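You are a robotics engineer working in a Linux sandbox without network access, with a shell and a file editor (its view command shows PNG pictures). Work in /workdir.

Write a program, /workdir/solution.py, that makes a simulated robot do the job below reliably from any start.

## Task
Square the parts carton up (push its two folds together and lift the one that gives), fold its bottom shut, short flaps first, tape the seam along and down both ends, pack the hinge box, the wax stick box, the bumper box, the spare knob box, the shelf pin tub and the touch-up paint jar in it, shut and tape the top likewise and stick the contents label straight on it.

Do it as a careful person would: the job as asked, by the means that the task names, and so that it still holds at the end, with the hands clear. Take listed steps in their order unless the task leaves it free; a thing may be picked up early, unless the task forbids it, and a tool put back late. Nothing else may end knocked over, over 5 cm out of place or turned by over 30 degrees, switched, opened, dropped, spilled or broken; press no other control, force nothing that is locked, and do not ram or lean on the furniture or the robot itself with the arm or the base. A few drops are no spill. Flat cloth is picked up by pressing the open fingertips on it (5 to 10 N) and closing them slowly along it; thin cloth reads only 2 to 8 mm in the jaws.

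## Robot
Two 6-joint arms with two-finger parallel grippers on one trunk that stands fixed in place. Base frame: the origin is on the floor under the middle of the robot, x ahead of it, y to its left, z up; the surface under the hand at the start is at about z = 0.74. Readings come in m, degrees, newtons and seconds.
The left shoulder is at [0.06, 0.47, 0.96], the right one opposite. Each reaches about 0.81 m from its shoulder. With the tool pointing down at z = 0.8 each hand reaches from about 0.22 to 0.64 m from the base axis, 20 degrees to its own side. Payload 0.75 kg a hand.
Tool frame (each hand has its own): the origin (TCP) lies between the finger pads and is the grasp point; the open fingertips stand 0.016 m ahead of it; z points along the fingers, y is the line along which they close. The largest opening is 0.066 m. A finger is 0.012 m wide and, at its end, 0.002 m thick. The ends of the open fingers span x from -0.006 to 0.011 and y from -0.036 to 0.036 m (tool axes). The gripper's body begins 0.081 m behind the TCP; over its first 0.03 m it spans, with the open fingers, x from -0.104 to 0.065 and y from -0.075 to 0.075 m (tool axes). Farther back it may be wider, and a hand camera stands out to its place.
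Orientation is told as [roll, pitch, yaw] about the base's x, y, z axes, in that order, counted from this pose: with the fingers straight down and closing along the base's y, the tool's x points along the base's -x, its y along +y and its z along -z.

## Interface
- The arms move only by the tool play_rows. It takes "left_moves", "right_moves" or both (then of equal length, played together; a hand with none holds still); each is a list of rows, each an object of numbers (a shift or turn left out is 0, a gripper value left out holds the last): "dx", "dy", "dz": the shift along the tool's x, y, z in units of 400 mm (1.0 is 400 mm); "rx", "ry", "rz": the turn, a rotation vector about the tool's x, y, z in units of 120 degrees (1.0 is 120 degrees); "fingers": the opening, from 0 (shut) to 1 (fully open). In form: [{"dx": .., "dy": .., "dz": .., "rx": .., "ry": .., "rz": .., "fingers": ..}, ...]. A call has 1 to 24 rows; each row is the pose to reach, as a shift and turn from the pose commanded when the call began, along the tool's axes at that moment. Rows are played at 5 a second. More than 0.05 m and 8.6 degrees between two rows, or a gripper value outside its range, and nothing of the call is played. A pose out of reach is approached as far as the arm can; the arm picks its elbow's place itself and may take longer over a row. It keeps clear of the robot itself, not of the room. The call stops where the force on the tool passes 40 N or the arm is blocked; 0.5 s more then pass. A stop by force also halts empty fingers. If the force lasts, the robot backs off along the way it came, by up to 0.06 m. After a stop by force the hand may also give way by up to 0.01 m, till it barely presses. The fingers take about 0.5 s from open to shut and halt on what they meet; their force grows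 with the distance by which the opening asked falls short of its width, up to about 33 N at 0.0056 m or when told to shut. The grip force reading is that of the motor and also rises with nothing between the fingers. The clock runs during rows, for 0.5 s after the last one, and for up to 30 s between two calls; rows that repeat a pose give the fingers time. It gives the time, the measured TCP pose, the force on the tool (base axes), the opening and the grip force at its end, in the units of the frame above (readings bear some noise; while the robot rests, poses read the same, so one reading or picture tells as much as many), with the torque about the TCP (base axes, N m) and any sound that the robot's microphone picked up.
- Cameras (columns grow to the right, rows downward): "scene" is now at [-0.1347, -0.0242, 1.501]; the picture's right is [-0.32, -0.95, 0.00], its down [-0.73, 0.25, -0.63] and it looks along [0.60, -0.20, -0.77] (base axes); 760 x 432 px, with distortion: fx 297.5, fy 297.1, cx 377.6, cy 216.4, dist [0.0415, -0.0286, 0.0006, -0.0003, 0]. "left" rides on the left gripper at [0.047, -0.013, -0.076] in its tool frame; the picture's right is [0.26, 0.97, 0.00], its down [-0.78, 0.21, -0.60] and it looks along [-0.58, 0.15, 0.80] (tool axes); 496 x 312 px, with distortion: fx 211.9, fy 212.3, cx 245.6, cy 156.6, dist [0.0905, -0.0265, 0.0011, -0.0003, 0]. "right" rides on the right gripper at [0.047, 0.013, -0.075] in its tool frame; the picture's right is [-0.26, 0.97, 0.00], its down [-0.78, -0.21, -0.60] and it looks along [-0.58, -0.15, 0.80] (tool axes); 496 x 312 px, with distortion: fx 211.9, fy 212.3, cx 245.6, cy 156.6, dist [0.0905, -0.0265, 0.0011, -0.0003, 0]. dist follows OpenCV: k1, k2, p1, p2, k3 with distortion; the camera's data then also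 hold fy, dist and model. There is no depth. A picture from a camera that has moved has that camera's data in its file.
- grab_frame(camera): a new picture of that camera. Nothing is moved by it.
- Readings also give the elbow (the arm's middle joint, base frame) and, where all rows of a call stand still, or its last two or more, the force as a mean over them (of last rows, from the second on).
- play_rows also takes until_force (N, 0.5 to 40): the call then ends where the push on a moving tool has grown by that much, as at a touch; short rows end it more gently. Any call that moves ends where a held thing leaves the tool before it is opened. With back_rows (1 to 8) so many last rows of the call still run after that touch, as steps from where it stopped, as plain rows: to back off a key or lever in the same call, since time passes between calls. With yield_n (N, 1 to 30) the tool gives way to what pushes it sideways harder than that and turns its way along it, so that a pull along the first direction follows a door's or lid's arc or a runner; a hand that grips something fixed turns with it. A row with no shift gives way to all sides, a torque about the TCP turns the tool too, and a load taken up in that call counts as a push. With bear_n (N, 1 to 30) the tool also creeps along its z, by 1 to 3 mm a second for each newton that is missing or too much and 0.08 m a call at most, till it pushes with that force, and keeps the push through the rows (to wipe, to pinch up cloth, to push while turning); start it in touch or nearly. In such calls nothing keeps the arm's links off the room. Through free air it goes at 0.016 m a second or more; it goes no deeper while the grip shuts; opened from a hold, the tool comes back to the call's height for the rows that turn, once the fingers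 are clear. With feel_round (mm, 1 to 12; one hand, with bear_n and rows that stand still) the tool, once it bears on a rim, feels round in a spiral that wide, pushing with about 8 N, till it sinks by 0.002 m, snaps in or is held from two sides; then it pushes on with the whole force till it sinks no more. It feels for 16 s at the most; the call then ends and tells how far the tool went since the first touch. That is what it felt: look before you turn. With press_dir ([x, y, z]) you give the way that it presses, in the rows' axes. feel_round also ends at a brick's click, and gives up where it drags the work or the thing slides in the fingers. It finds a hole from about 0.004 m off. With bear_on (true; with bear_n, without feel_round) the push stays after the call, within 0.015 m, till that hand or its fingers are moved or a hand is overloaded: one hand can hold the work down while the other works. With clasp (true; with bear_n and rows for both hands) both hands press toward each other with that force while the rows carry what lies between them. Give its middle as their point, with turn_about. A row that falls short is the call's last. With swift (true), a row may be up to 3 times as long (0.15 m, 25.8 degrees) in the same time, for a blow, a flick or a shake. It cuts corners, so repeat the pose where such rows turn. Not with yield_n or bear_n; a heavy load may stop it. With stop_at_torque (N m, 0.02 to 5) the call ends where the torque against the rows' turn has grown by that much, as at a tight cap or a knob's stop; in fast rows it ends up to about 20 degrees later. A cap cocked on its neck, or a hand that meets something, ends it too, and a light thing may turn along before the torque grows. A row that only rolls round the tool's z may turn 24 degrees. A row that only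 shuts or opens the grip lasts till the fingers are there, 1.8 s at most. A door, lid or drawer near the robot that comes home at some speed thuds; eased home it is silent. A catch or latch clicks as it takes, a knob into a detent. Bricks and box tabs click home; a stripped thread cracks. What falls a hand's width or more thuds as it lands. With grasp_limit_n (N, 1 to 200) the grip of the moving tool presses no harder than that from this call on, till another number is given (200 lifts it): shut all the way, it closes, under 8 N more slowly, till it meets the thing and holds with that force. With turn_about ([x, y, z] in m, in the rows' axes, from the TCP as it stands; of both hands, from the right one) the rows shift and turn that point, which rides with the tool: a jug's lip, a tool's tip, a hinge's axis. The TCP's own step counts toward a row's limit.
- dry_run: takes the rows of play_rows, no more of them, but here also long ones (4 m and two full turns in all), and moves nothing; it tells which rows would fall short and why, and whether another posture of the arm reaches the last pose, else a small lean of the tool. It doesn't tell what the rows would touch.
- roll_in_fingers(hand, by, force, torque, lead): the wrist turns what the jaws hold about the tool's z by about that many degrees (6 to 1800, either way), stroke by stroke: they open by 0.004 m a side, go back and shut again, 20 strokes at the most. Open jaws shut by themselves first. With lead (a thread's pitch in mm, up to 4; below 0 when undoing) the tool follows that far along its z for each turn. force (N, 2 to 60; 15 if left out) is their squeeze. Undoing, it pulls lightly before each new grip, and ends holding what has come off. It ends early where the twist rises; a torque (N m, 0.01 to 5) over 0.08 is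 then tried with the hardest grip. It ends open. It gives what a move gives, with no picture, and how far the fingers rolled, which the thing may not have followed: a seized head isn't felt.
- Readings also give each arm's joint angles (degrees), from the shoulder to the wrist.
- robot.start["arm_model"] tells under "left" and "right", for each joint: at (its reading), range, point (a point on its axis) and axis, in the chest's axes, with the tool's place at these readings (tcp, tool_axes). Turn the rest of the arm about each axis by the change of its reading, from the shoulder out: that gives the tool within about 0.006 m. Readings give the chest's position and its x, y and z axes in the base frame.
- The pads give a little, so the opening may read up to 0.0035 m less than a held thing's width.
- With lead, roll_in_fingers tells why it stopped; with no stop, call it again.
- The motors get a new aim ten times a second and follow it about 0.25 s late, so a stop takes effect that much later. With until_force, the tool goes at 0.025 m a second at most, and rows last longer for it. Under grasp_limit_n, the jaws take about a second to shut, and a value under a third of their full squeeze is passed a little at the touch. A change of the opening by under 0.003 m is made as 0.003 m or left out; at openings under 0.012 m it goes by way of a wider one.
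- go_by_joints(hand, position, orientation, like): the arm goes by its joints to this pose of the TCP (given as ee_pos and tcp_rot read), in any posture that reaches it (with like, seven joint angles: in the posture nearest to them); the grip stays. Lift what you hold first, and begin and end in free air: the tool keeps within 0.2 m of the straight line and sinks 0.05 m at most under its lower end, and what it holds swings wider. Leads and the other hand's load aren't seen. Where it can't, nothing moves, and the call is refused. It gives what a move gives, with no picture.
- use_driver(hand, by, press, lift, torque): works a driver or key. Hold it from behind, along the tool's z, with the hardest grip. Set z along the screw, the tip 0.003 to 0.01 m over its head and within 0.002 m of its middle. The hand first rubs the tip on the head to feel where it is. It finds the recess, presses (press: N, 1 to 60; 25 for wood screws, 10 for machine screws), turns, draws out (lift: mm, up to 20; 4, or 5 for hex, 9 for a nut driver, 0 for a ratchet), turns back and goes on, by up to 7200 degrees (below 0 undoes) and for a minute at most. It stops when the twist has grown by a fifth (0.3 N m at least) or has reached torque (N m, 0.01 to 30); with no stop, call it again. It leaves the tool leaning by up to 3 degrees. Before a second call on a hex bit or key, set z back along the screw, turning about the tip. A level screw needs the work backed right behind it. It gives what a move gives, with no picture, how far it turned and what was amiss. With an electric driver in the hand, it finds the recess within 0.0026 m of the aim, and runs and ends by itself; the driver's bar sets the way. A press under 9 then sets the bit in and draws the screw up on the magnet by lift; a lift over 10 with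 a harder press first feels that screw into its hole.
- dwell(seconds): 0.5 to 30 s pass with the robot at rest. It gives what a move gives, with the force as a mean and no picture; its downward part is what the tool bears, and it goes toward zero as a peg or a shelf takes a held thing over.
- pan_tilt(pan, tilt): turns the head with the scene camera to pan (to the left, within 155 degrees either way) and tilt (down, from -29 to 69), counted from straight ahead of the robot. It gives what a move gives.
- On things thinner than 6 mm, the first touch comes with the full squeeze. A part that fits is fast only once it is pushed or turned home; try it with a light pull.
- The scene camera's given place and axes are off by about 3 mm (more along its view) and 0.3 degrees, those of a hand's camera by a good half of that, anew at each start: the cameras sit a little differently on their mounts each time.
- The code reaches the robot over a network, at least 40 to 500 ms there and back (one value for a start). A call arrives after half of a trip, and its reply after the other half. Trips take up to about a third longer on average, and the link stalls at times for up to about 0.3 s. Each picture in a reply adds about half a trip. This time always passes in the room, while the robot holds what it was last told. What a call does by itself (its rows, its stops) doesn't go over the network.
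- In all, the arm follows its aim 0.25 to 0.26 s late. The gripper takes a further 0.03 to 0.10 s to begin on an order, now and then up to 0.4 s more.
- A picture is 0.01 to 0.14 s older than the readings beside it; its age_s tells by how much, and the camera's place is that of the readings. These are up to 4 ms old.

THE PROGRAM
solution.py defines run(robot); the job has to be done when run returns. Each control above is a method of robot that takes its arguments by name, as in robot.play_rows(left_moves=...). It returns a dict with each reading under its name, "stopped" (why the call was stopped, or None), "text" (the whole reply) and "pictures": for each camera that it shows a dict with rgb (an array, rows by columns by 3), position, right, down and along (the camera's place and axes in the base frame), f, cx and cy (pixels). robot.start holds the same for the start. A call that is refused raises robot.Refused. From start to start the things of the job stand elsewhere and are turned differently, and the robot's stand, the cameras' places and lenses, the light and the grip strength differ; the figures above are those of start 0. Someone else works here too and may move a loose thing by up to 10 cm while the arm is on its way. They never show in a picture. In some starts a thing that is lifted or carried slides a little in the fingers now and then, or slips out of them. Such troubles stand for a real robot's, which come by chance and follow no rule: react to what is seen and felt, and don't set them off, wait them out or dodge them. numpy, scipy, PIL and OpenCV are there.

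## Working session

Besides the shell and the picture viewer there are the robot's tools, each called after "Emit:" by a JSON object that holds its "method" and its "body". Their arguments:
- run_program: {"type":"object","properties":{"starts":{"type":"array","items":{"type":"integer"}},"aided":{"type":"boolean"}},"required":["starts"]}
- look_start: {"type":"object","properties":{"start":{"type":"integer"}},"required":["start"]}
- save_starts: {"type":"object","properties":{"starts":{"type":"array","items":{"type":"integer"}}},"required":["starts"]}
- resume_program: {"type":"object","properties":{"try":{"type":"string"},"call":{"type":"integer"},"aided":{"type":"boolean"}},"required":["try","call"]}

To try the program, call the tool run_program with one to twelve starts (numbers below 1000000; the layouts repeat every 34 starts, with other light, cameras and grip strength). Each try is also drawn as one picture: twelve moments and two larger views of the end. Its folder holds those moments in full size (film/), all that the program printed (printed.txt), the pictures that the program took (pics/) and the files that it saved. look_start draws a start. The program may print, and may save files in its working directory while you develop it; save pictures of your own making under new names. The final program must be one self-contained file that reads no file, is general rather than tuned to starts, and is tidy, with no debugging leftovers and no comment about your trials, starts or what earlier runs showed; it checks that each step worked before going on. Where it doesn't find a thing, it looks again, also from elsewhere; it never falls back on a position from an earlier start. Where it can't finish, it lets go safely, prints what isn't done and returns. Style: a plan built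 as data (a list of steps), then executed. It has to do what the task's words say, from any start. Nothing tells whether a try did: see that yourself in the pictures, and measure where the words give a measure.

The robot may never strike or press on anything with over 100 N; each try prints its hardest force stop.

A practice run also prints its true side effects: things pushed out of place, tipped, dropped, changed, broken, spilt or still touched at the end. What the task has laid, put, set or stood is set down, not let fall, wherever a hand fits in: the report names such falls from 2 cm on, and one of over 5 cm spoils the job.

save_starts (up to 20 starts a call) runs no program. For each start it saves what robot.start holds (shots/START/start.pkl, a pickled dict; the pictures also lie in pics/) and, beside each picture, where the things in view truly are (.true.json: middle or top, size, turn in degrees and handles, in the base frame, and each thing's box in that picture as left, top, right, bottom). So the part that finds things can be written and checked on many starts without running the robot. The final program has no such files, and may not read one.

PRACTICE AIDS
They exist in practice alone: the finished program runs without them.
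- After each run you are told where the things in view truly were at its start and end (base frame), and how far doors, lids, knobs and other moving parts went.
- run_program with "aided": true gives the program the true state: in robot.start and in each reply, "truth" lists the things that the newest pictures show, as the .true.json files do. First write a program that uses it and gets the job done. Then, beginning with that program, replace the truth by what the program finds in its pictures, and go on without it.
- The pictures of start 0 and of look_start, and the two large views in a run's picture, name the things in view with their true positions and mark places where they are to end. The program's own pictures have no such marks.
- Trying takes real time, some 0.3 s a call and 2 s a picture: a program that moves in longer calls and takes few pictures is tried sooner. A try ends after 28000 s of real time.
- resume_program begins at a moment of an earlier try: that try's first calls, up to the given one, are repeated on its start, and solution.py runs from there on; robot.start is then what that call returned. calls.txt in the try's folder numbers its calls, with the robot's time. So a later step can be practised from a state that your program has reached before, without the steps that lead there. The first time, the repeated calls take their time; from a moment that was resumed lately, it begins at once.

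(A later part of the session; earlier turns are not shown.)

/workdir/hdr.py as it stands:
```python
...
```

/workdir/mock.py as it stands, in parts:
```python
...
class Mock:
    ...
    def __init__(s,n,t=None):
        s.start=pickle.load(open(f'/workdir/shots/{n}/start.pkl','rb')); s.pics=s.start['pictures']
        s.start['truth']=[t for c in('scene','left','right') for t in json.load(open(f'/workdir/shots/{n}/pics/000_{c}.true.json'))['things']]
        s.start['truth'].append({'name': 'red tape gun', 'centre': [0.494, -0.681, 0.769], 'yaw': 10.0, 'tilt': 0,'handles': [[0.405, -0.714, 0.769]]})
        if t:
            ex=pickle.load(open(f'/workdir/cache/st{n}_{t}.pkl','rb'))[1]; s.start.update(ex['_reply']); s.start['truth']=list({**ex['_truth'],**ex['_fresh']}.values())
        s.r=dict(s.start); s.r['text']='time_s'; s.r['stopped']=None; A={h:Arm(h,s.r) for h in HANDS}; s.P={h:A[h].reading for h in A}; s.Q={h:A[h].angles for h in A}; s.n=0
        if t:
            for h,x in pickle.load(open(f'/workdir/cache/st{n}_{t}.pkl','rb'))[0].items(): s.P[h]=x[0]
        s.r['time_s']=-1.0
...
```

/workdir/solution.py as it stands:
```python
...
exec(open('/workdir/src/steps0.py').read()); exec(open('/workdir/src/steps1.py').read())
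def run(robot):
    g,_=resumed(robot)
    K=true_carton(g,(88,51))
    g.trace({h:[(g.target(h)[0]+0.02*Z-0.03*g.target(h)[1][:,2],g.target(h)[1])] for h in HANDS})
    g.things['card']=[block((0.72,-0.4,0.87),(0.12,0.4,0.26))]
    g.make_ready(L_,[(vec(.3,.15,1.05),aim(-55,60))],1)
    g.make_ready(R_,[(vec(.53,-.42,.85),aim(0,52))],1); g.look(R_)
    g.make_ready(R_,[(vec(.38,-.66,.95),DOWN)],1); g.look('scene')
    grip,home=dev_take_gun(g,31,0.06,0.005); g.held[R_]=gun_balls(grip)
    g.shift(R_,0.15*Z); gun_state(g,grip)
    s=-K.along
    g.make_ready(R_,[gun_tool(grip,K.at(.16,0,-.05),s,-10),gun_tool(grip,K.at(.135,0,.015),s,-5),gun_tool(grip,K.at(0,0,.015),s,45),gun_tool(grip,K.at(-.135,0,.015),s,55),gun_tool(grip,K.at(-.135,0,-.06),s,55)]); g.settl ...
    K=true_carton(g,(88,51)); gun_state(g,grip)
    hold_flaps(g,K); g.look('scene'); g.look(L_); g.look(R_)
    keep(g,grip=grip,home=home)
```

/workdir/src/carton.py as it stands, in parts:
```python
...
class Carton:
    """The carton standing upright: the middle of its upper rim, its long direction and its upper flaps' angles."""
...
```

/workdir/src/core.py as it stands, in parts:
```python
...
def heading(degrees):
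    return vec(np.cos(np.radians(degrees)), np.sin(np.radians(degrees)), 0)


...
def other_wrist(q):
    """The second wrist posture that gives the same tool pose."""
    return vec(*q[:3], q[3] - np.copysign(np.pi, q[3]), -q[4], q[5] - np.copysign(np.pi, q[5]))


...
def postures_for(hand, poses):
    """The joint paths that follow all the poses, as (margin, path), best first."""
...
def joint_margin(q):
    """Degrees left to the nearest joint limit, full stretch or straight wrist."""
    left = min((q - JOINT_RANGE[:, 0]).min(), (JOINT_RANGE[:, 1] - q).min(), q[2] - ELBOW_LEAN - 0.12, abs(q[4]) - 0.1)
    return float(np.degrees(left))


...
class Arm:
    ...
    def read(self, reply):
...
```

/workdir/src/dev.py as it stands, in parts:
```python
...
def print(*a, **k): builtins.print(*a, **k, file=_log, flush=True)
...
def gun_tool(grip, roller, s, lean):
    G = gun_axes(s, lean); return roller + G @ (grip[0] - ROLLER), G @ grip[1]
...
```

```bash
cd /workdir; sed -i "s/s.start\['truth'\]=list({\*\*ex\['_truth'\],\*\*ex\['_fresh'\]}.values())/s.start['truth']=list({'red tape gun':s.start['truth'][-1],**ex['_truth'],**ex['_fresh']}.values())/" mock.py; python3 mock.py 0 546.9 2>&1 | tail -5
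```

```text
  File "/workdir/solution.py", line 11, in run
    grip,home=dev_take_gun(g,31,0.06,0.005); g.held[R_]=gun_balls(grip)
              ~~~~~~~~~~~~^^^^^^^^^^^^^^^^^
  File "dev", line 89, in dev_take_gun
KeyError: 'red tape gun'
```

```bash
cd /workdir; python3 - <<'E'
s=open('mock.py').read()
s=s.replace("        if t:\n            ex=","        gun=s.start['truth'][-1]\n        if t:\n            ex=").replace("{'red tape gun':s.start['truth'][-1],","{'red tape gun':gun,")
open('mock.py','w').write(s)
E
python3 mock.py 0 546.9 2>&1 | tail -5
```

```text
    g.make_ready(R_,[gun_tool(grip,K.at(.16,0,-.05),s,-10),gun_tool(grip,K.at(.135,0,.015),s,-5),gun_tool(grip,K.at(0,0,.015),s,45),gun_tool(grip,K.at(-.135,0,.015),s,55),gun_tool(grip,K.at(-.135,0,-.06),s,55)]); g.settle(R_)
    ~~~~~~~~~~~~^^^^^^^^^^^^^^^^^^^^^^^^^^^^^^^^^^^^^^^^^^^^^^^^^^^^^^^^^^^^^^^^^^^^^^^^^^^^^^^^^^^^^^^^^^^^^^^^^^^^^^^^^^^^^^^^^^^^^^^^^^^^^^^^^^^^^^^^^^^^^^^^^^^^^^^^^^^^^^^^^^^^^^^^^^^^^^^^^^^^^^^^^^^^^^^^^^^
  File "world", line 138, in make_ready
  File "core", line 174, in postures_for
<run_path>.OutOfReach: the right arm cannot follow the way from [ 0.513 -0.303  1.046]
```

```bash
cd /tmp/w; cat > t3.py <<'E'
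import os,time; os.environ['START']='0'
exec(open('/workdir/hdr.py').read()); exec(open('/workdir/src/steps1.py').read())
import builtins; print=builtins.print
grip=(vec(.06,0,-.005),aim(0,59))
for c,az in (((.38,-.12,.93),124),((.38,-.12,.93),150),((.38,-.18,.93),150),((.38,-.12,.85),124)):
  K=Carton(c,-heading(az)); s=-K.along; print(c,az)
  for st in ((.16,-.06),(.135,.015),(0,.015),(-.135,.015),(-.135,-.06)):
    row=''
    for lean in range(-90,121,15):
        try:
            q=ik('right',*gun_tool(grip,K.at(st[0],0,st[1]),s,lean)); row+=f'{joint_margin(q):4.0f}/{joint_margin(other_wrist(q)):<4.0f}'
        except Trouble: row+='    x    '
    print(row)
print(''.join(f'{l:^9}' for l in range(-90,121,15)))
K=Carton((.38,-.12,.93),-heading(124)); s=-K.along
for st,lean in (((.16,-.06),-10),((.135,.015),-5),((0,.015),45),((-.135,.015),55),((-.135,-.06),55)):
    try: print(np.degrees(ik('right',*gun_tool(grip,K.at(st[0],0,st[1]),s,lean))).round())
    except Trouble as e: print(e)
E
python3 t3.py
```

```text
(0.38, -0.12, 0.93) 124
  16/16    27/27    38/37    50/47    41/41    27/27    11/11     4/4     20/20    36/36    51/48    46/36    33/25    21/15     9/7   
  29/23    39/30    50/39    52/48    41/41    30/30    20/18     7/19    29/29    41/41    44/47    45/36    43/27    32/18    21/10  
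  38/27    50/39    48/48    34/34    21/21     1/14    21/21    35/35    43/47    41/41    38/33    34/26    29/20    20/15    12/10  
  34/30    40/46    32/32    13/13     3/3     19/19    36/36    51/49    43/37    33/27    22/20    10/11    -2/-2   -12/-12  -12/-12 
  25/22    35/38    35/43    22/22     2/2     10/10    28/28    44/44    47/42    34/31    21/21     7/7       x        x        x    
(0.38, -0.12, 0.93) 150
    x        x       0/0     18/18    32/32    45/45    38/38    21/21     4/4      8/8     29/29    32/46    31/30    25/14    10/1   
  -5/-5     3/3     15/15    27/26    39/34    51/44    42/42    27/27    11/11     5/5     22/22    41/41    39/40    33/22    25/7   
  21/20    31/26    40/32    49/40    51/49    40/40    27/27    16/2     14/17    29/29    42/42    50/44    49/32    36/20    24/9   
  33/25    44/34    55/44    45/45    34/34    22/22    -4/-4    25/25    37/37    42/49    42/40    40/32    38/24    28/17    18/10  
  21/21    33/32    45/43    45/45    31/31    15/15    -3/-3    16/16    32/32    47/47    51/41    39/31    27/23    16/15     5/5   
(0.38, -0.18, 0.93) 150
    x        x      -3/-3    17/17    32/30    46/42    44/44    29/29    12/12     6/8     16/28    22/35    24/24    22/6     10/-8  
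  -7/-7     1/1     14/14    27/20    40/28    52/38    49/49    33/33    15/15    -3/-3    17/17    38/38    32/35    28/16    20/-1  
  22/15    31/20    41/26    52/33    56/41    47/47    34/34    19/19    -2/13    25/25    41/41    44/43    43/29    37/16    24/3   
  35/20    47/28    57/37    53/46    42/42    29/29    13/10    19/23    36/36    44/49    46/39    46/30    42/21    34/14    22/6   
  22/19    35/27    48/37    52/47    39/39    22/22     5/5     12/12    31/31    47/47    56/39    46/29    33/20    21/12     9/4   
(0.38, -0.12, 0.85) 124
   2/2     15/15    27/27    40/40    40/40    26/26     9/9      5/5     23/23    40/40    46/45    33/33    20/20     6/6     -6/-6  
  17/17    28/28    40/39    50/49    38/38    23/23     7/7      6/6     24/24    40/40    54/46    43/34    31/24    19/15     7/7   
  23/22    36/34    50/47    37/37    20/20     2/2      9/9     27/27    42/42    53/44    42/34    30/26    19/19     9/9     -1/-1  
  24/21    35/37    35/44    23/23     3/3      9/9     28/28    44/44    46/42    34/32    21/21     6/6       x        x        x    
   9/9     24/24    29/39    21/36     0/18    12/12    24/24    39/39    41/41    28/28    14/14    -2/-2      x        x        x    
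   -90      -75      -60      -45      -30      -15       0       15       30       45       60       75       90       105      120   
[ 10.  -2. 116.  70.  27. 108.]
[ 18.  -9. 108.  35.  28. 144.]
[  78.   12.   93.  -73.   64. -134.]
[  91.   41.   51.  -73.   83. -149.]
[  91.   44.   60.  -75.   80. -137.]
```

```bash
cd /tmp/w; cat > t3.py <<'E'
import os,time; os.environ['START']='0'
exec(open('/workdir/hdr.py').read()); exec(open('/workdir/src/steps1.py').read())
import builtins; print=builtins.print
for beta in (28,-25):
  grip=(vec(.06,0,-.005),aim(0,90-beta,180)); print('beta',beta)
  for z in (.93,.85):
   for c in ((.38,-.12),(.40,-.18)):
    row=''
    for az in (110,124,135,150,165,180):
      K=Carton((*c,z),-heading(az)); s=-K.along
      P=[gun_tool(grip,K.at(a,0,h),s,l) for a,h,l in ((.16,-.06,-15),(.135,.0,-15),(.125,.015,0),(.11,.015,45),(0,.015,45),(-.125,.015,55),(-.135,0,60),(-.135,-.06,60),(-.135,-.06,35))]
      try: m,path=postures_for('right',P)[0]; row+=f'{az}:{m:3.0f}({np.degrees(np.abs(np.diff(path,axis=0)).max()):.0f})  '
      except Trouble: row+=f'{az}:  x  '
    print(z,c,row)
E
python3 t3.py
```

```text
beta 28
0.93 (0.38, -0.12) 110:  x  124: 12(28)  135:  8(35)  150:  x  165: -3(39)  180:  x  
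0.93 (0.4, -0.18) 110: 14(28)  124:  9(34)  135:  5(49)  150:  x  165: -3(14)  180:  x  
0.85 (0.38, -0.12) 110:  x  124:  x  135: -3(50)  150:  3(49)  165: 12(27)  180:  x  
0.85 (0.4, -0.18) 110:  x  124: -3(33)  135:  x  150:  9(35)  165: 13(21)  180:  x  
beta -25
0.93 (0.38, -0.12) 110: 11(7)  124: 18(7)  135: 22(7)  150: 24(7)  165: 17(7)  180:  8(8)  
0.93 (0.4, -0.18) 110: 12(7)  124: 17(7)  135: 20(7)  150: 18(7)  165: 11(9)  180:  2(9)  
0.85 (0.38, -0.12) 110:  x  124:  5(7)  135: 11(7)  150: 10(7)  165:  2(8)  180:  x  
0.85 (0.4, -0.18) 110:  x  124:  6(7)  135: 10(7)  150:  2(7)  165:  x  180:  x  
```

```bash
cd /workdir && ls && wc -l src/*.py && cat hdr.py
```

```text
ana1.py
ana2.py
ana3.py
ana4.py
cache
crop.py
hdr.py
lr.sh
mock.py
mont.py
pics
runs
sh.sh
shots
solution.py
src
start0
tools.py
   32 src/calib.py
  165 src/cam.py
   50 src/carton.py
  405 src/core.py
  113 src/dev.py
   72 src/steps0.py
   26 src/steps1.py
  139 src/world.py
 1002 total
for _f in ('core','world','cam','calib','carton','dev'): exec(compile(open(f'/workdir/src/{_f}.py').read(),_f,'exec'))
```

```bash
cd /workdir && cat src/core.py src/world.py
```

```text
import cv2
import numpy as np
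from scipy import ndimage
from scipy.optimize import least_squares, minimize
from scipy.spatial.distance import cdist
from scipy.spatial.transform import Rotation

# ---------------------------------------------------------------- geometry

X, Y, Z = np.eye(3)
TABLE = 0.74
DOWN = np.diag([-1.0, 1.0, -1.0])
HANDS = ("left", "right")
OTHER = {"left": "right", "right": "left"}
FULL_OPENING = 0.066


class Trouble(Exception):
    """A step could not be done."""


class OutOfReach(Trouble):
    """The arm cannot take that pose."""


def vec(*a):
    return np.array(a, float)


def unit(v):
    return np.asarray(v, float) / np.linalg.norm(v)


def rot(axis, degrees):
    return Rotation.from_rotvec(unit(axis) * np.radians(degrees)).as_matrix()


def turn_of(R):
    """Rotation vector of R, in degrees."""
    return Rotation.from_matrix(R).as_rotvec(degrees=True)


def turned(vector):
    return Rotation.from_rotvec(vector, degrees=True).as_matrix()


def heading(degrees):
    return vec(np.cos(np.radians(degrees)), np.sin(np.radians(degrees)), 0)


def azimuth(v):
    return float(np.degrees(np.arctan2(v[1], v[0])))


def wrap(degrees, period=360.0):
    return (degrees + period / 2) % period - period / 2


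def frame(z, y):
    """Tool axes with the fingers along z, closing along y."""
    z = unit(z)
    y = unit(y - np.dot(y, z) * z)
    return np.column_stack([np.cross(y, z), y, z])


def aim(az, down, roll=0.0):
    """Tool axes pointing toward azimuth az and down; at roll 0 the hand camera is underneath."""
    return rot(Z, az) @ rot(Y, 90 + down) @ rot(Z, roll)


def between(a, b, k):
    return a[0] + (b[0] - a[0]) * k, a[1] @ turned(turn_of(a[1].T @ b[1]) * k)


def steps_needed(a, b, step, turn):
    far = max(np.linalg.norm(b[0] - a[0]) / step, np.linalg.norm(turn_of(a[1].T @ b[1])) / turn)
    return max(1, int(np.ceil(far - 1e-6)))


# ---------------------------------------------------------------- arm kinematics

SHOULDER = {"left": vec(0.06, 0.47, 0.96), "right": vec(0.06, -0.47, 0.96)}
ELBOW = vec(0.0595, 0.0, 0.3)
UPPER_ARM, ELBOW_LEAN = np.linalg.norm(ELBOW), np.arctan2(ELBOW[0], ELBOW[2])
FOREARM, WRIST_TO_TCP = 0.3, 0.1997
JOINT_RANGE = np.radians([[-175, 175], [-104, 70], [2, 178], [-175, 175], [-105, 126], [-175, 175]])
JOINT_SIGN = {"left": vec(-1, 1, 1, -1, 1, -1), "right": np.ones(6)}
JOINT_FRICTION = np.radians([0.17, 1.0, 0.5, 0.15, 0.23, 0.2])
JOINT_STIFFNESS = vec(170, 230, 200, 60, 110, 25)


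def about_z(a):
    c, s = np.cos(a), np.sin(a)
    return np.array([[c, -s, 0], [s, c, 0], [0, 0, 1]])


def about_y(a):
    c, s = np.cos(a), np.sin(a)
    return np.array([[c, 0, s], [0, 1, 0], [-s, 0, c]])


def chain(hand, q):
    """Point and axis of each joint, and the tool pose."""
    R0 = about_z(q[0])
    R1 = R0 @ about_y(q[1])
    R2 = R1 @ about_y(q[2])
    R3 = R2 @ about_z(q[3])
    R = R3 @ about_y(q[4]) @ about_z(q[5])
    shoulder = SHOULDER[hand]
    elbow = shoulder + R1 @ ELBOW
    wrist = elbow + FOREARM * R2[:, 2]
    points = np.array([shoulder, shoulder, elbow, wrist, wrist, wrist])
    axes = np.array([Z, R0[:, 1], R0[:, 1], R2[:, 2], R3[:, 1], R[:, 2]])
    return points, axes, (wrist + WRIST_TO_TCP * R[:, 2], R)


def fk(hand, q):
    return chain(hand, q)[2]


def ik(hand, p, R, near=None):
    """Joint angles for a tool pose, in the wrist posture nearest to `near`."""
    w = p - WRIST_TO_TCP * R[:, 2] - SHOULDER[hand]
    cosine = (w @ w - UPPER_ARM ** 2 - FOREARM ** 2) / (2 * UPPER_ARM * FOREARM)
    if abs(cosine) > 1:
        raise OutOfReach(f"the {hand} arm does not reach {np.round(p, 3)}")
    bend = np.arccos(cosine)
    q0 = np.arctan2(w[1], w[0])
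    q1 = (np.arctan2(np.hypot(w[0], w[1]), w[2]) - ELBOW_LEAN
          - np.arctan2(FOREARM * np.sin(bend), UPPER_ARM + FOREARM * cosine))
    q2 = bend + ELBOW_LEAN
    W = (about_z(q0) @ about_y(q1 + q2)).T @ R
    q3, q4, q5 = np.arctan2(W[1, 2], W[0, 2]), np.arccos(np.clip(W[2, 2], -1, 1)), np.arctan2(W[2, 1], -W[2, 0])
    q = vec(q0, q1, q2, q3, q4, q5)
    if near is None:
        return q
    return min((q, other_wrist(q)), key=lambda s: np.abs(s - near).sum())


def other_wrist(q):
    """The second wrist posture that gives the same tool pose."""
    return vec(*q[:3], q[3] - np.copysign(np.pi, q[3]), -q[4], q[5] - np.copysign(np.pi, q[5]))


def densify(poses, step=0.03, turn=6.5):
    out = [poses[0]]
    for a, b in zip(poses, poses[1:]):
        n = steps_needed(a, b, step, turn)
        out += [between(a, b, (i + 1) / n) for i in range(n)]
    return out


def joints_along(hand, poses, q):
    path = []
    for p, R in poses:
        before, q = q, ik(hand, p, R, near=q)
        if np.abs(q - before).max() > 0.9 or np.any(q < JOINT_RANGE[:, 0]) or np.any(q > JOINT_RANGE[:, 1]):
            raise OutOfReach(f"the {hand} arm's joints cannot follow to {np.round(p, 3)}")
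        path.append(q)
    return path


def postures_for(hand, poses):
    """The joint paths that follow all the poses, as (margin, path), best first."""
    poses, found = densify([pose[:2] for pose in poses]), []
    first = ik(hand, *poses[0])
    for q in (first, other_wrist(first)):
        try:
            path = joints_along(hand, poses, q)
            found.append((min(map(joint_margin, path)), path))
        except OutOfReach:
            pass
    if not found:
        raise OutOfReach(f"the {hand} arm cannot follow the way from {np.round(poses[0][0], 3)}")
    return sorted(found, key=lambda f: -f[0])


def joint_margin(q):
    """Degrees left to the nearest joint limit, full stretch or straight wrist."""
    left = min((q - JOINT_RANGE[:, 0]).min(), (JOINT_RANGE[:, 1] - q).min(), q[2] - ELBOW_LEAN - 0.12, abs(q[4]) - 0.1)
    return float(np.degrees(left))


def joint_torques(hand, q, force, at):
    points, axes, _ = chain(hand, q)
    return np.cross(axes, at - points) @ force


def sag(hand, q, load):
    """How far the soft joints give under the arm's own weight and a load (newtons, place in the tool frame)."""
    points, axes, (p, R) = chain(hand, q)
    own = (joint_torques(hand, q, -5.5 * Z, points[2]) * [0, 1, 0, 0, 0, 0]
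           + joint_torques(hand, q, -6.9 * Z, (points[2] + points[3]) / 2) * [0, 1, 1, 0, 0, 0]
           + joint_torques(hand, q, -8.8 * Z, points[3] + 0.08 * R[:, 2]))
    give = np.radians(own * [0, 0.2, 0.17, 0, 0, 0] + [0, -0.72, -0.58, 0, 0, 0])
    return give + joint_torques(hand, q, -load[0] * Z, p + R @ load[1]) / JOINT_STIFFNESS


# ---------------------------------------------------------------- motion

NO_LOAD = (0.0, np.zeros(3))


def halted(reply):
    return bool(reply["stopped"]) or "now the measured one" in reply["text"]


class Arm:
    """One arm's state. Poses are true ones: the readings corrected by the calibrated joint offsets."""

    def __init__(self, hand, reply):
        self.hand = hand
        self.offset = np.zeros(6)
        self.load = NO_LOAD
        self.read(reply)
        self.resync()

    def read(self, reply):
        hand = self.hand
        angles = np.radians(np.delete(reply[hand + "_joint angles"], 2))
        self.angles = angles * JOINT_SIGN[hand]
        self.reading = (np.array(reply[hand + "_ee_pos"], float),
                        Rotation.from_euler("xyz", reply[hand + "_tcp_rot"], degrees=True).as_matrix() @ DOWN)
        self.opening = reply[hand + "_opening"]
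        self.force = np.array(reply[hand + "_contact_force"], float)

    def resync(self):
        """Take the measured pose as the commanded one, as the robot does after a stop."""
        self.sent = self.reading
        self.goal = self.q
        self.trim = np.zeros(6)
        self.push = np.zeros(3)

    def corrected(self, offset):
        (p0, R0), (p1, R1) = fk(self.hand, self.angles), fk(self.hand, self.angles + offset)
        return self.reading[0] + p1 - p0, R1 @ R0.T @ self.reading[1]

    @property
    def pose(self):
        return self.corrected(self.offset)

    @property
    def q(self):
        rough = self.angles + self.offset
        try:
            fine = ik(self.hand, *self.pose, near=rough)
        except OutOfReach:
            return rough
        return fine if np.abs(fine - rough).max() < 0.006 else rough

    @property
    def target(self):
        return fk(self.hand, self.goal)

    def command(self, q, lead, push):
        """The pose to send so that the soft joints come to q while the tool pushes; lead overcomes their friction."""
        c = q - self.offset - sag(self.hand, q, self.load) + self.trim + lead * JOINT_FRICTION
        c += joint_torques(self.hand, q, push, fk(self.hand, q)[0]) / JOINT_STIFFNESS
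        c[2] = max(c[2], ELBOW_LEAN + 0.08)
        return fk(self.hand, np.clip(c, JOINT_RANGE[:, 0] + 0.01, JOINT_RANGE[:, 1] - 0.01))

    def commands(self, path, start, pushes):
        lead, out = np.zeros(6), []
        for before, q, push in zip([start] + path, path, pushes):
            lead = np.clip(lead + (q - before) / np.radians(0.12), -1, 1)
            out.append(self.command(q, lead, push))
        return out + [out[-1], self.command(path[-1], np.zeros(6), pushes[-1])]


class Rig:
    """Moves both arms and takes pictures."""

    def __init__(self, robot):
        self.robot = robot
        self.arm = {hand: Arm(hand, robot.start) for hand in HANDS}
        self.reply = robot.start
        self.camera_fix = {name: np.zeros(6) for name in ("scene",) + HANDS}

    def call(self, name, **arguments):
        reply = getattr(self.robot, name)(**arguments)
        if "left_ee_pos" in reply:
            self.reply = reply
            for arm in self.arm.values():
                arm.read(reply)
        return reply

    def pose(self, hand):
        return self.arm[hand].pose

    def target(self, hand):
        return self.arm[hand].target

    def send(self, poses, fingers, **options):
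        """Play commanded poses (hand: list); False if the robot stopped or fell short."""
        rows = {hand: [] for hand in poses}
        for k in range(len(next(iter(poses.values())))):
            last = {hand: rows[hand][-1] if k else self.arm[hand].sent for hand in poses}
            n = max(steps_needed(last[hand], poses[hand][k], 0.048, 8.3) for hand in poses)
            for hand in poses:
                rows[hand] += [between(last[hand], poses[hand][k], (i + 1) / n) for i in range(n)]
        for first in range(0, len(next(iter(rows.values()))), 24):
            moves = {}
            for hand in rows:
                p0, R0 = self.arm[hand].sent
                moves[hand + "_moves"] = [
                    dict(zip(("dx", "dy", "dz", "rx", "ry", "rz"),
                             np.r_[R0.T @ (p - p0) / 0.4, turn_of(R0.T @ R) / 120].tolist()),
                         **({} if fingers.get(hand) is None else {"fingers": float(fingers[hand])}))
                    for p, R in rows[hand][first:first + 24]]
            reply = self.call("play_rows", **moves, **options)
            for hand in rows:
                if halted(reply):
                    self.arm[hand].resync()
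                else:
                    self.arm[hand].sent = rows[hand][first:first + 24][-1]
            if halted(reply):
                return False
        return True

    def follow(self, paths, fingers=None, start=None, pushes=None, **options):
        """Follow joint paths (hand: list of joint vectors) of equal length."""
        poses = {}
        for hand, path in paths.items():
            arm = self.arm[hand]
            push = pushes[hand] if pushes else [np.zeros(3)] * len(path)
            poses[hand] = arm.commands(path, (start or {}).get(hand, arm.goal), push)
            arm.goal, arm.push = path[-1], push[-1]
        return self.send(poses, fingers or {}, **options)

    def trace(self, ways, step=0.03, turn=6.5, fingers=None, **options):
        """Move straight through waypoints, both hands in step. A waypoint is a pose, with or without a force to exert."""
        dense, pushes = {hand: [] for hand in ways}, {hand: [] for hand in ways}
        last = {hand: (*self.target(hand), self.arm[hand].push) for hand in ways}
        for k in range(len(next(iter(ways.values())))):
            new = {hand: (*ways[hand][k], np.zeros(3))[:3] for hand in ways}
            n = max(max(steps_needed(last[hand], new[hand], step, turn), int(np.linalg.norm(new[hand][2] - last[hand][2]) / 5))
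                    for hand in ways)
            for hand in ways:
                dense[hand] += [between(last[hand], new[hand], (i + 1) / n) for i in range(n)]
                pushes[hand] += list(np.linspace(last[hand][2], new[hand][2], n + 1)[1:])
            last = new
        paths = {hand: joints_along(hand, dense[hand], self.arm[hand].goal) for hand in ways}
        return self.follow(paths, fingers, pushes=pushes, **options)

    def go(self, hand, p=None, R=None, fingers=None, **options):
        now = self.target(hand)
        pose = (now[0] if p is None else np.asarray(p, float), now[1] if R is None else R)
        return self.trace({hand: [pose]}, fingers={hand: fingers}, **options)

    def shift(self, hand, by, **options):
        return self.go(hand, self.target(hand)[0] + by, **options)

    def swing_path(self, hand, q, least=1):
        q0 = self.arm[hand].goal
        n = max(least, int(np.degrees(np.abs(q - q0).max()) / 9) + 1)
        while True:
            path = [q0 + (q - q0) * k / n for k in range(n + 1)]
            poses = [fk(hand, s) for s in path]
            if all(steps_needed(a, b, 0.036, 7.0) == 1 for a, b in zip(poses, poses[1:])):
                return path[1:]
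            n += 1 + n // 8

    def swing(self, poses, fingers=None, **options):
        """Move by the joints to poses (hand: pose)."""
        goals = {hand: ik(hand, *pose) for hand, pose in poses.items()}
        n = max(len(self.swing_path(hand, q)) for hand, q in goals.items())
        paths = {hand: self.swing_path(hand, q, n) for hand, q in goals.items()}
        n = max(map(len, paths.values()))
        return self.follow({hand: path + path[-1:] * (n - len(path)) for hand, path in paths.items()}, fingers, **options)

    def by_joints(self, hand, q):
        """Go straight by the joints, also through a straight wrist."""
        arm = self.arm[hand]
        p, R = arm.command(q, np.zeros(6), np.zeros(3))
        like = np.insert(np.degrees(q - arm.offset) * JOINT_SIGN[hand], 2, 0.0)
        reply = self.call("go_by_joints", hand=hand, position=p.tolist(), like=like.tolist(),
                          orientation=Rotation.from_matrix(R @ DOWN.T).as_euler("xyz", degrees=True).tolist())
        arm.sent, arm.goal = (p, R), q
        if halted(reply):
            arm.resync()
        return not halted(reply)

    def settle(self, hand, within=0.002, tries=3):
        """In free air: work off what is left between the target and the measured pose."""
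        arm = self.arm[hand]
        for attempt in range(tries):
            (p, R), (p1, R1) = arm.pose, arm.target
            if np.linalg.norm(p1 - p) < within and np.linalg.norm(turn_of(R1 @ R.T)) < 0.7:
                break
            q = arm.q
            arm.trim = np.clip(arm.trim + (0.8 if attempt else 0.6) * (arm.goal - q), -0.05, 0.05)
            if not self.follow({hand: [arm.goal]}, start={hand: q}):
                break

    def grip(self, hand, opening, rows=4, **options):
        """Set the fingers (0 shut, 1 open) and return their opening in metres."""
        self.send({hand: [self.arm[hand].sent] * rows}, {hand: opening}, **options)
        return self.arm[hand].opening

    def look(self, camera):
        view = View(self.call("grab_frame", camera=camera)["pictures"][camera])
        if camera in HANDS:
            view.carry(self.arm[camera].reading, self.pose(camera))
        view.p, view.R = view.adjusted(self.camera_fix[camera])
        return view


# ---------------------------------------------------------------- what the arms must keep clear of

def block(centre, size, R=np.eye(3)):
    return np.asarray(centre, float), R, np.asarray(size, float) / 2


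def distances(points, blocks):
    """Distance from each point to the nearest of the blocks."""
    centre, R, half = (np.array(part) for part in zip(*blocks))
    beyond = np.abs(np.einsum("pbi,bij->pbj", points[:, None] - centre, R)) - half
    return (np.linalg.norm(np.maximum(beyond, 0), axis=2) + np.minimum(beyond.max(2), 0)).min(1)


def gripper_balls(hand, opening):
    """The gripper as balls (x, y, z, radius) in the tool frame; the first four are its fingertips."""
    finger = [(0.002, 0.0, 0.011, 0.004), (0.002, 0.0, 0.0, 0.006), (0.001, 0.002, -0.015, 0.008), (0.0, 0.004, -0.032, 0.011),
              (-0.006, 0.008, -0.05, 0.013), (0.006, 0.008, -0.05, 0.013), (-0.012, 0.01, -0.068, 0.014), (0.012, 0.01, -0.068, 0.014)]
    balls = [(x, side * (opening / 2 + y), z, r) for x, y, z, r in finger for side in (1, -1)]
    balls += [(x, y, z, 0.008) for x in (-0.025, 0.0, 0.025) for y in np.linspace(-0.067, 0.067, 8) for z in (-0.089, -0.105)]
    balls += [(0.047, -0.013 if hand == "left" else 0.013, -0.088, 0.018), (-0.08, 0.0, -0.105, 0.027), (-0.05, 0.0, -0.13, 0.018),
              (0.0, 0.0, -0.135, 0.036), (0.0, 0.0, -0.17, 0.036)]
    return np.array(balls)


def arm_balls(hand, q, opening, held=None):
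    """Centres and radii of balls that fill the arm and what it holds (balls in the tool frame)."""
    points, _, (p, R) = chain(hand, q)
    tool = gripper_balls(hand, opening) if held is None else np.vstack([gripper_balls(hand, opening), held])
    fore = points[3] + np.linspace(0, 1, 8)[:, None] * (points[2] - points[3])
    upper = points[2] + np.linspace(0.2, 0.8, 4)[:, None] * (points[1] - points[2])
    return (np.vstack([p + tool[:, :3] @ R.T, fore, upper]),
            np.r_[tool[:, 3], 0.036, 0.036, 0.036, 0.034, 0.034, 0.04, 0.05, 0.055, [0.045] * 4])


def gap_between(a, b):
    return float((cdist(a[0], b[0]) - a[1][:, None] - b[1]).min())


ROBOT_BLOCKS = [block((-0.12, 0, 0.72), (0.6, 1.2, 0.2)), block((-0.17, 0, 1.25), (0.14, 0.14, 0.9)),
                block((0.04, 0.47, 0.85), (0.2, 0.18, 0.1)), block((0.04, -0.47, 0.85), (0.2, 0.18, 0.1))]


def shortest_way(start, goal, free, rng, tries=400):
    """Joint vectors from start to goal such that free(a, b) holds for each leg."""
    if free(start, goal):
        return [start, goal]
    reached = [[(start, None)], [(goal, None)]]
    for attempt in range(tries):
        mine, theirs = reached[attempt % 2], reached[1 - attempt % 2]
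        parent = mine[rng.integers(len(mine)) if rng.random() < 0.6 else 0]
        q = parent[0] + rng.random() * 0.5 * (theirs[0][0] - parent[0]) + rng.normal(0, 1, 6) * [0.25, 0.25, 0.3, 0.4, 0.4, 0.5]
        q[1] -= 0.15
        if joint_margin(q) < 5 or not free(parent[0], q):
            continue
        mine.append((q, parent))
        for other in sorted(theirs, key=lambda node: np.abs(node[0] - q).sum())[:3]:
            if free(q, other[0]):
                halves = []
                for node in (mine[-1], other):
                    halves.append([])
                    while node is not None:
                        halves[-1].append(node[0])
                        node = node[1]
                way = (halves[0][::-1] + halves[1])[::1 if attempt % 2 == 0 else -1]
                k = 0
                while k < len(way) - 2:
                    if free(way[k], way[k + 2]):
                        del way[k + 1]
                    else:
                        k += 1
                return way
    raise OutOfReach("no free way for the arm")


class Planner(Rig):
    """A rig that knows what stands around it."""

    def __init__(self, robot):
        super().__init__(robot)
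        self.things = {"robot": ROBOT_BLOCKS, "bench": [block((0.8, 0, TABLE - 0.05), (1.2, 3.0, 0.1))]}
        self.held = {hand: None for hand in HANDS}
        self.rng = np.random.default_rng(0)

    def balls(self, hand, q=None, opening=None):
        arm = self.arm[hand]
        return arm_balls(hand, arm.goal if q is None else q, arm.opening if opening is None else opening, self.held[hand])

    def blocks(self, skip=()):
        return [b for name, group in self.things.items() if name not in skip for b in group]

    def room(self, hand, q, opening=None, skip=(), tips=True, other=True):
        """The least distance from the arm at q to the things and to the other arm."""
        centres, radii = self.balls(hand, q, opening)
        first = 0 if tips else 8
        least = float((distances(centres[first:], self.blocks(skip)) - radii[first:]).min())
        if other:
            least = min(least, gap_between((centres, radii), self.balls(OTHER[hand])) - 0.005)
        return least

    def transfer(self, hand, q, fingers=None):
        """Bring the arm to joint angles q through free air."""
        arm = self.arm[hand]
        if fingers is not None and abs(fingers * FULL_OPENING - arm.opening) > 0.003 and fingers * FULL_OPENING < arm.opening:
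            self.grip(hand, fingers, 2)
        opening = arm.opening if fingers is None else fingers * FULL_OPENING
        for attempt in range(3):
            start = arm.goal
            ends = [(self.balls(hand, s)[0], min(self.room(hand, s, opening), 0.03) - 0.003) for s in (start, q)]

            def free(a, b):
                n = int(np.abs(self.balls(hand, a)[0] - self.balls(hand, b)[0]).max() / 0.015 + np.abs(a - b).max() / 0.2) + 2
                for k in sorted(range(1, n + 1), key=lambda k: -(k & -k)):
                    s = a + (b - a) * k / n
                    centres = self.balls(hand, s)[0]
                    wanted = min([0.03] + [room + 0.15 * np.abs(centres - end).max() for end, room in ends])
                    if self.room(hand, s, opening) < wanted:
                        return False
                return True

            way = shortest_way(start, q, free, self.rng)
            if all(self.leg(hand, b, fingers) for b in way[1:]):
                return
        raise Trouble(f"the {hand} arm is blocked on its way")

    def leg(self, hand, q, fingers):
        q0 = self.arm[hand].goal
        if q0[4] * q[4] > 0 and min(abs(q0[4]), abs(q[4])) > 0.25:
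            return self.follow({hand: self.swing_path(hand, q)}, {hand: fingers})
        if fingers is not None:
            self.grip(hand, fingers, 2)
        return self.by_joints(hand, q)

    def make_ready(self, hand, poses, fingers=None):
        """Go to the first of the poses, in the wrist posture that can follow them all."""
        now = self.arm[hand].goal
        _, path = max(postures_for(hand, poses), key=lambda f: min(f[0], 12) - np.abs(f[1][0] - now).sum())
        self.transfer(hand, path[0], fingers)
```

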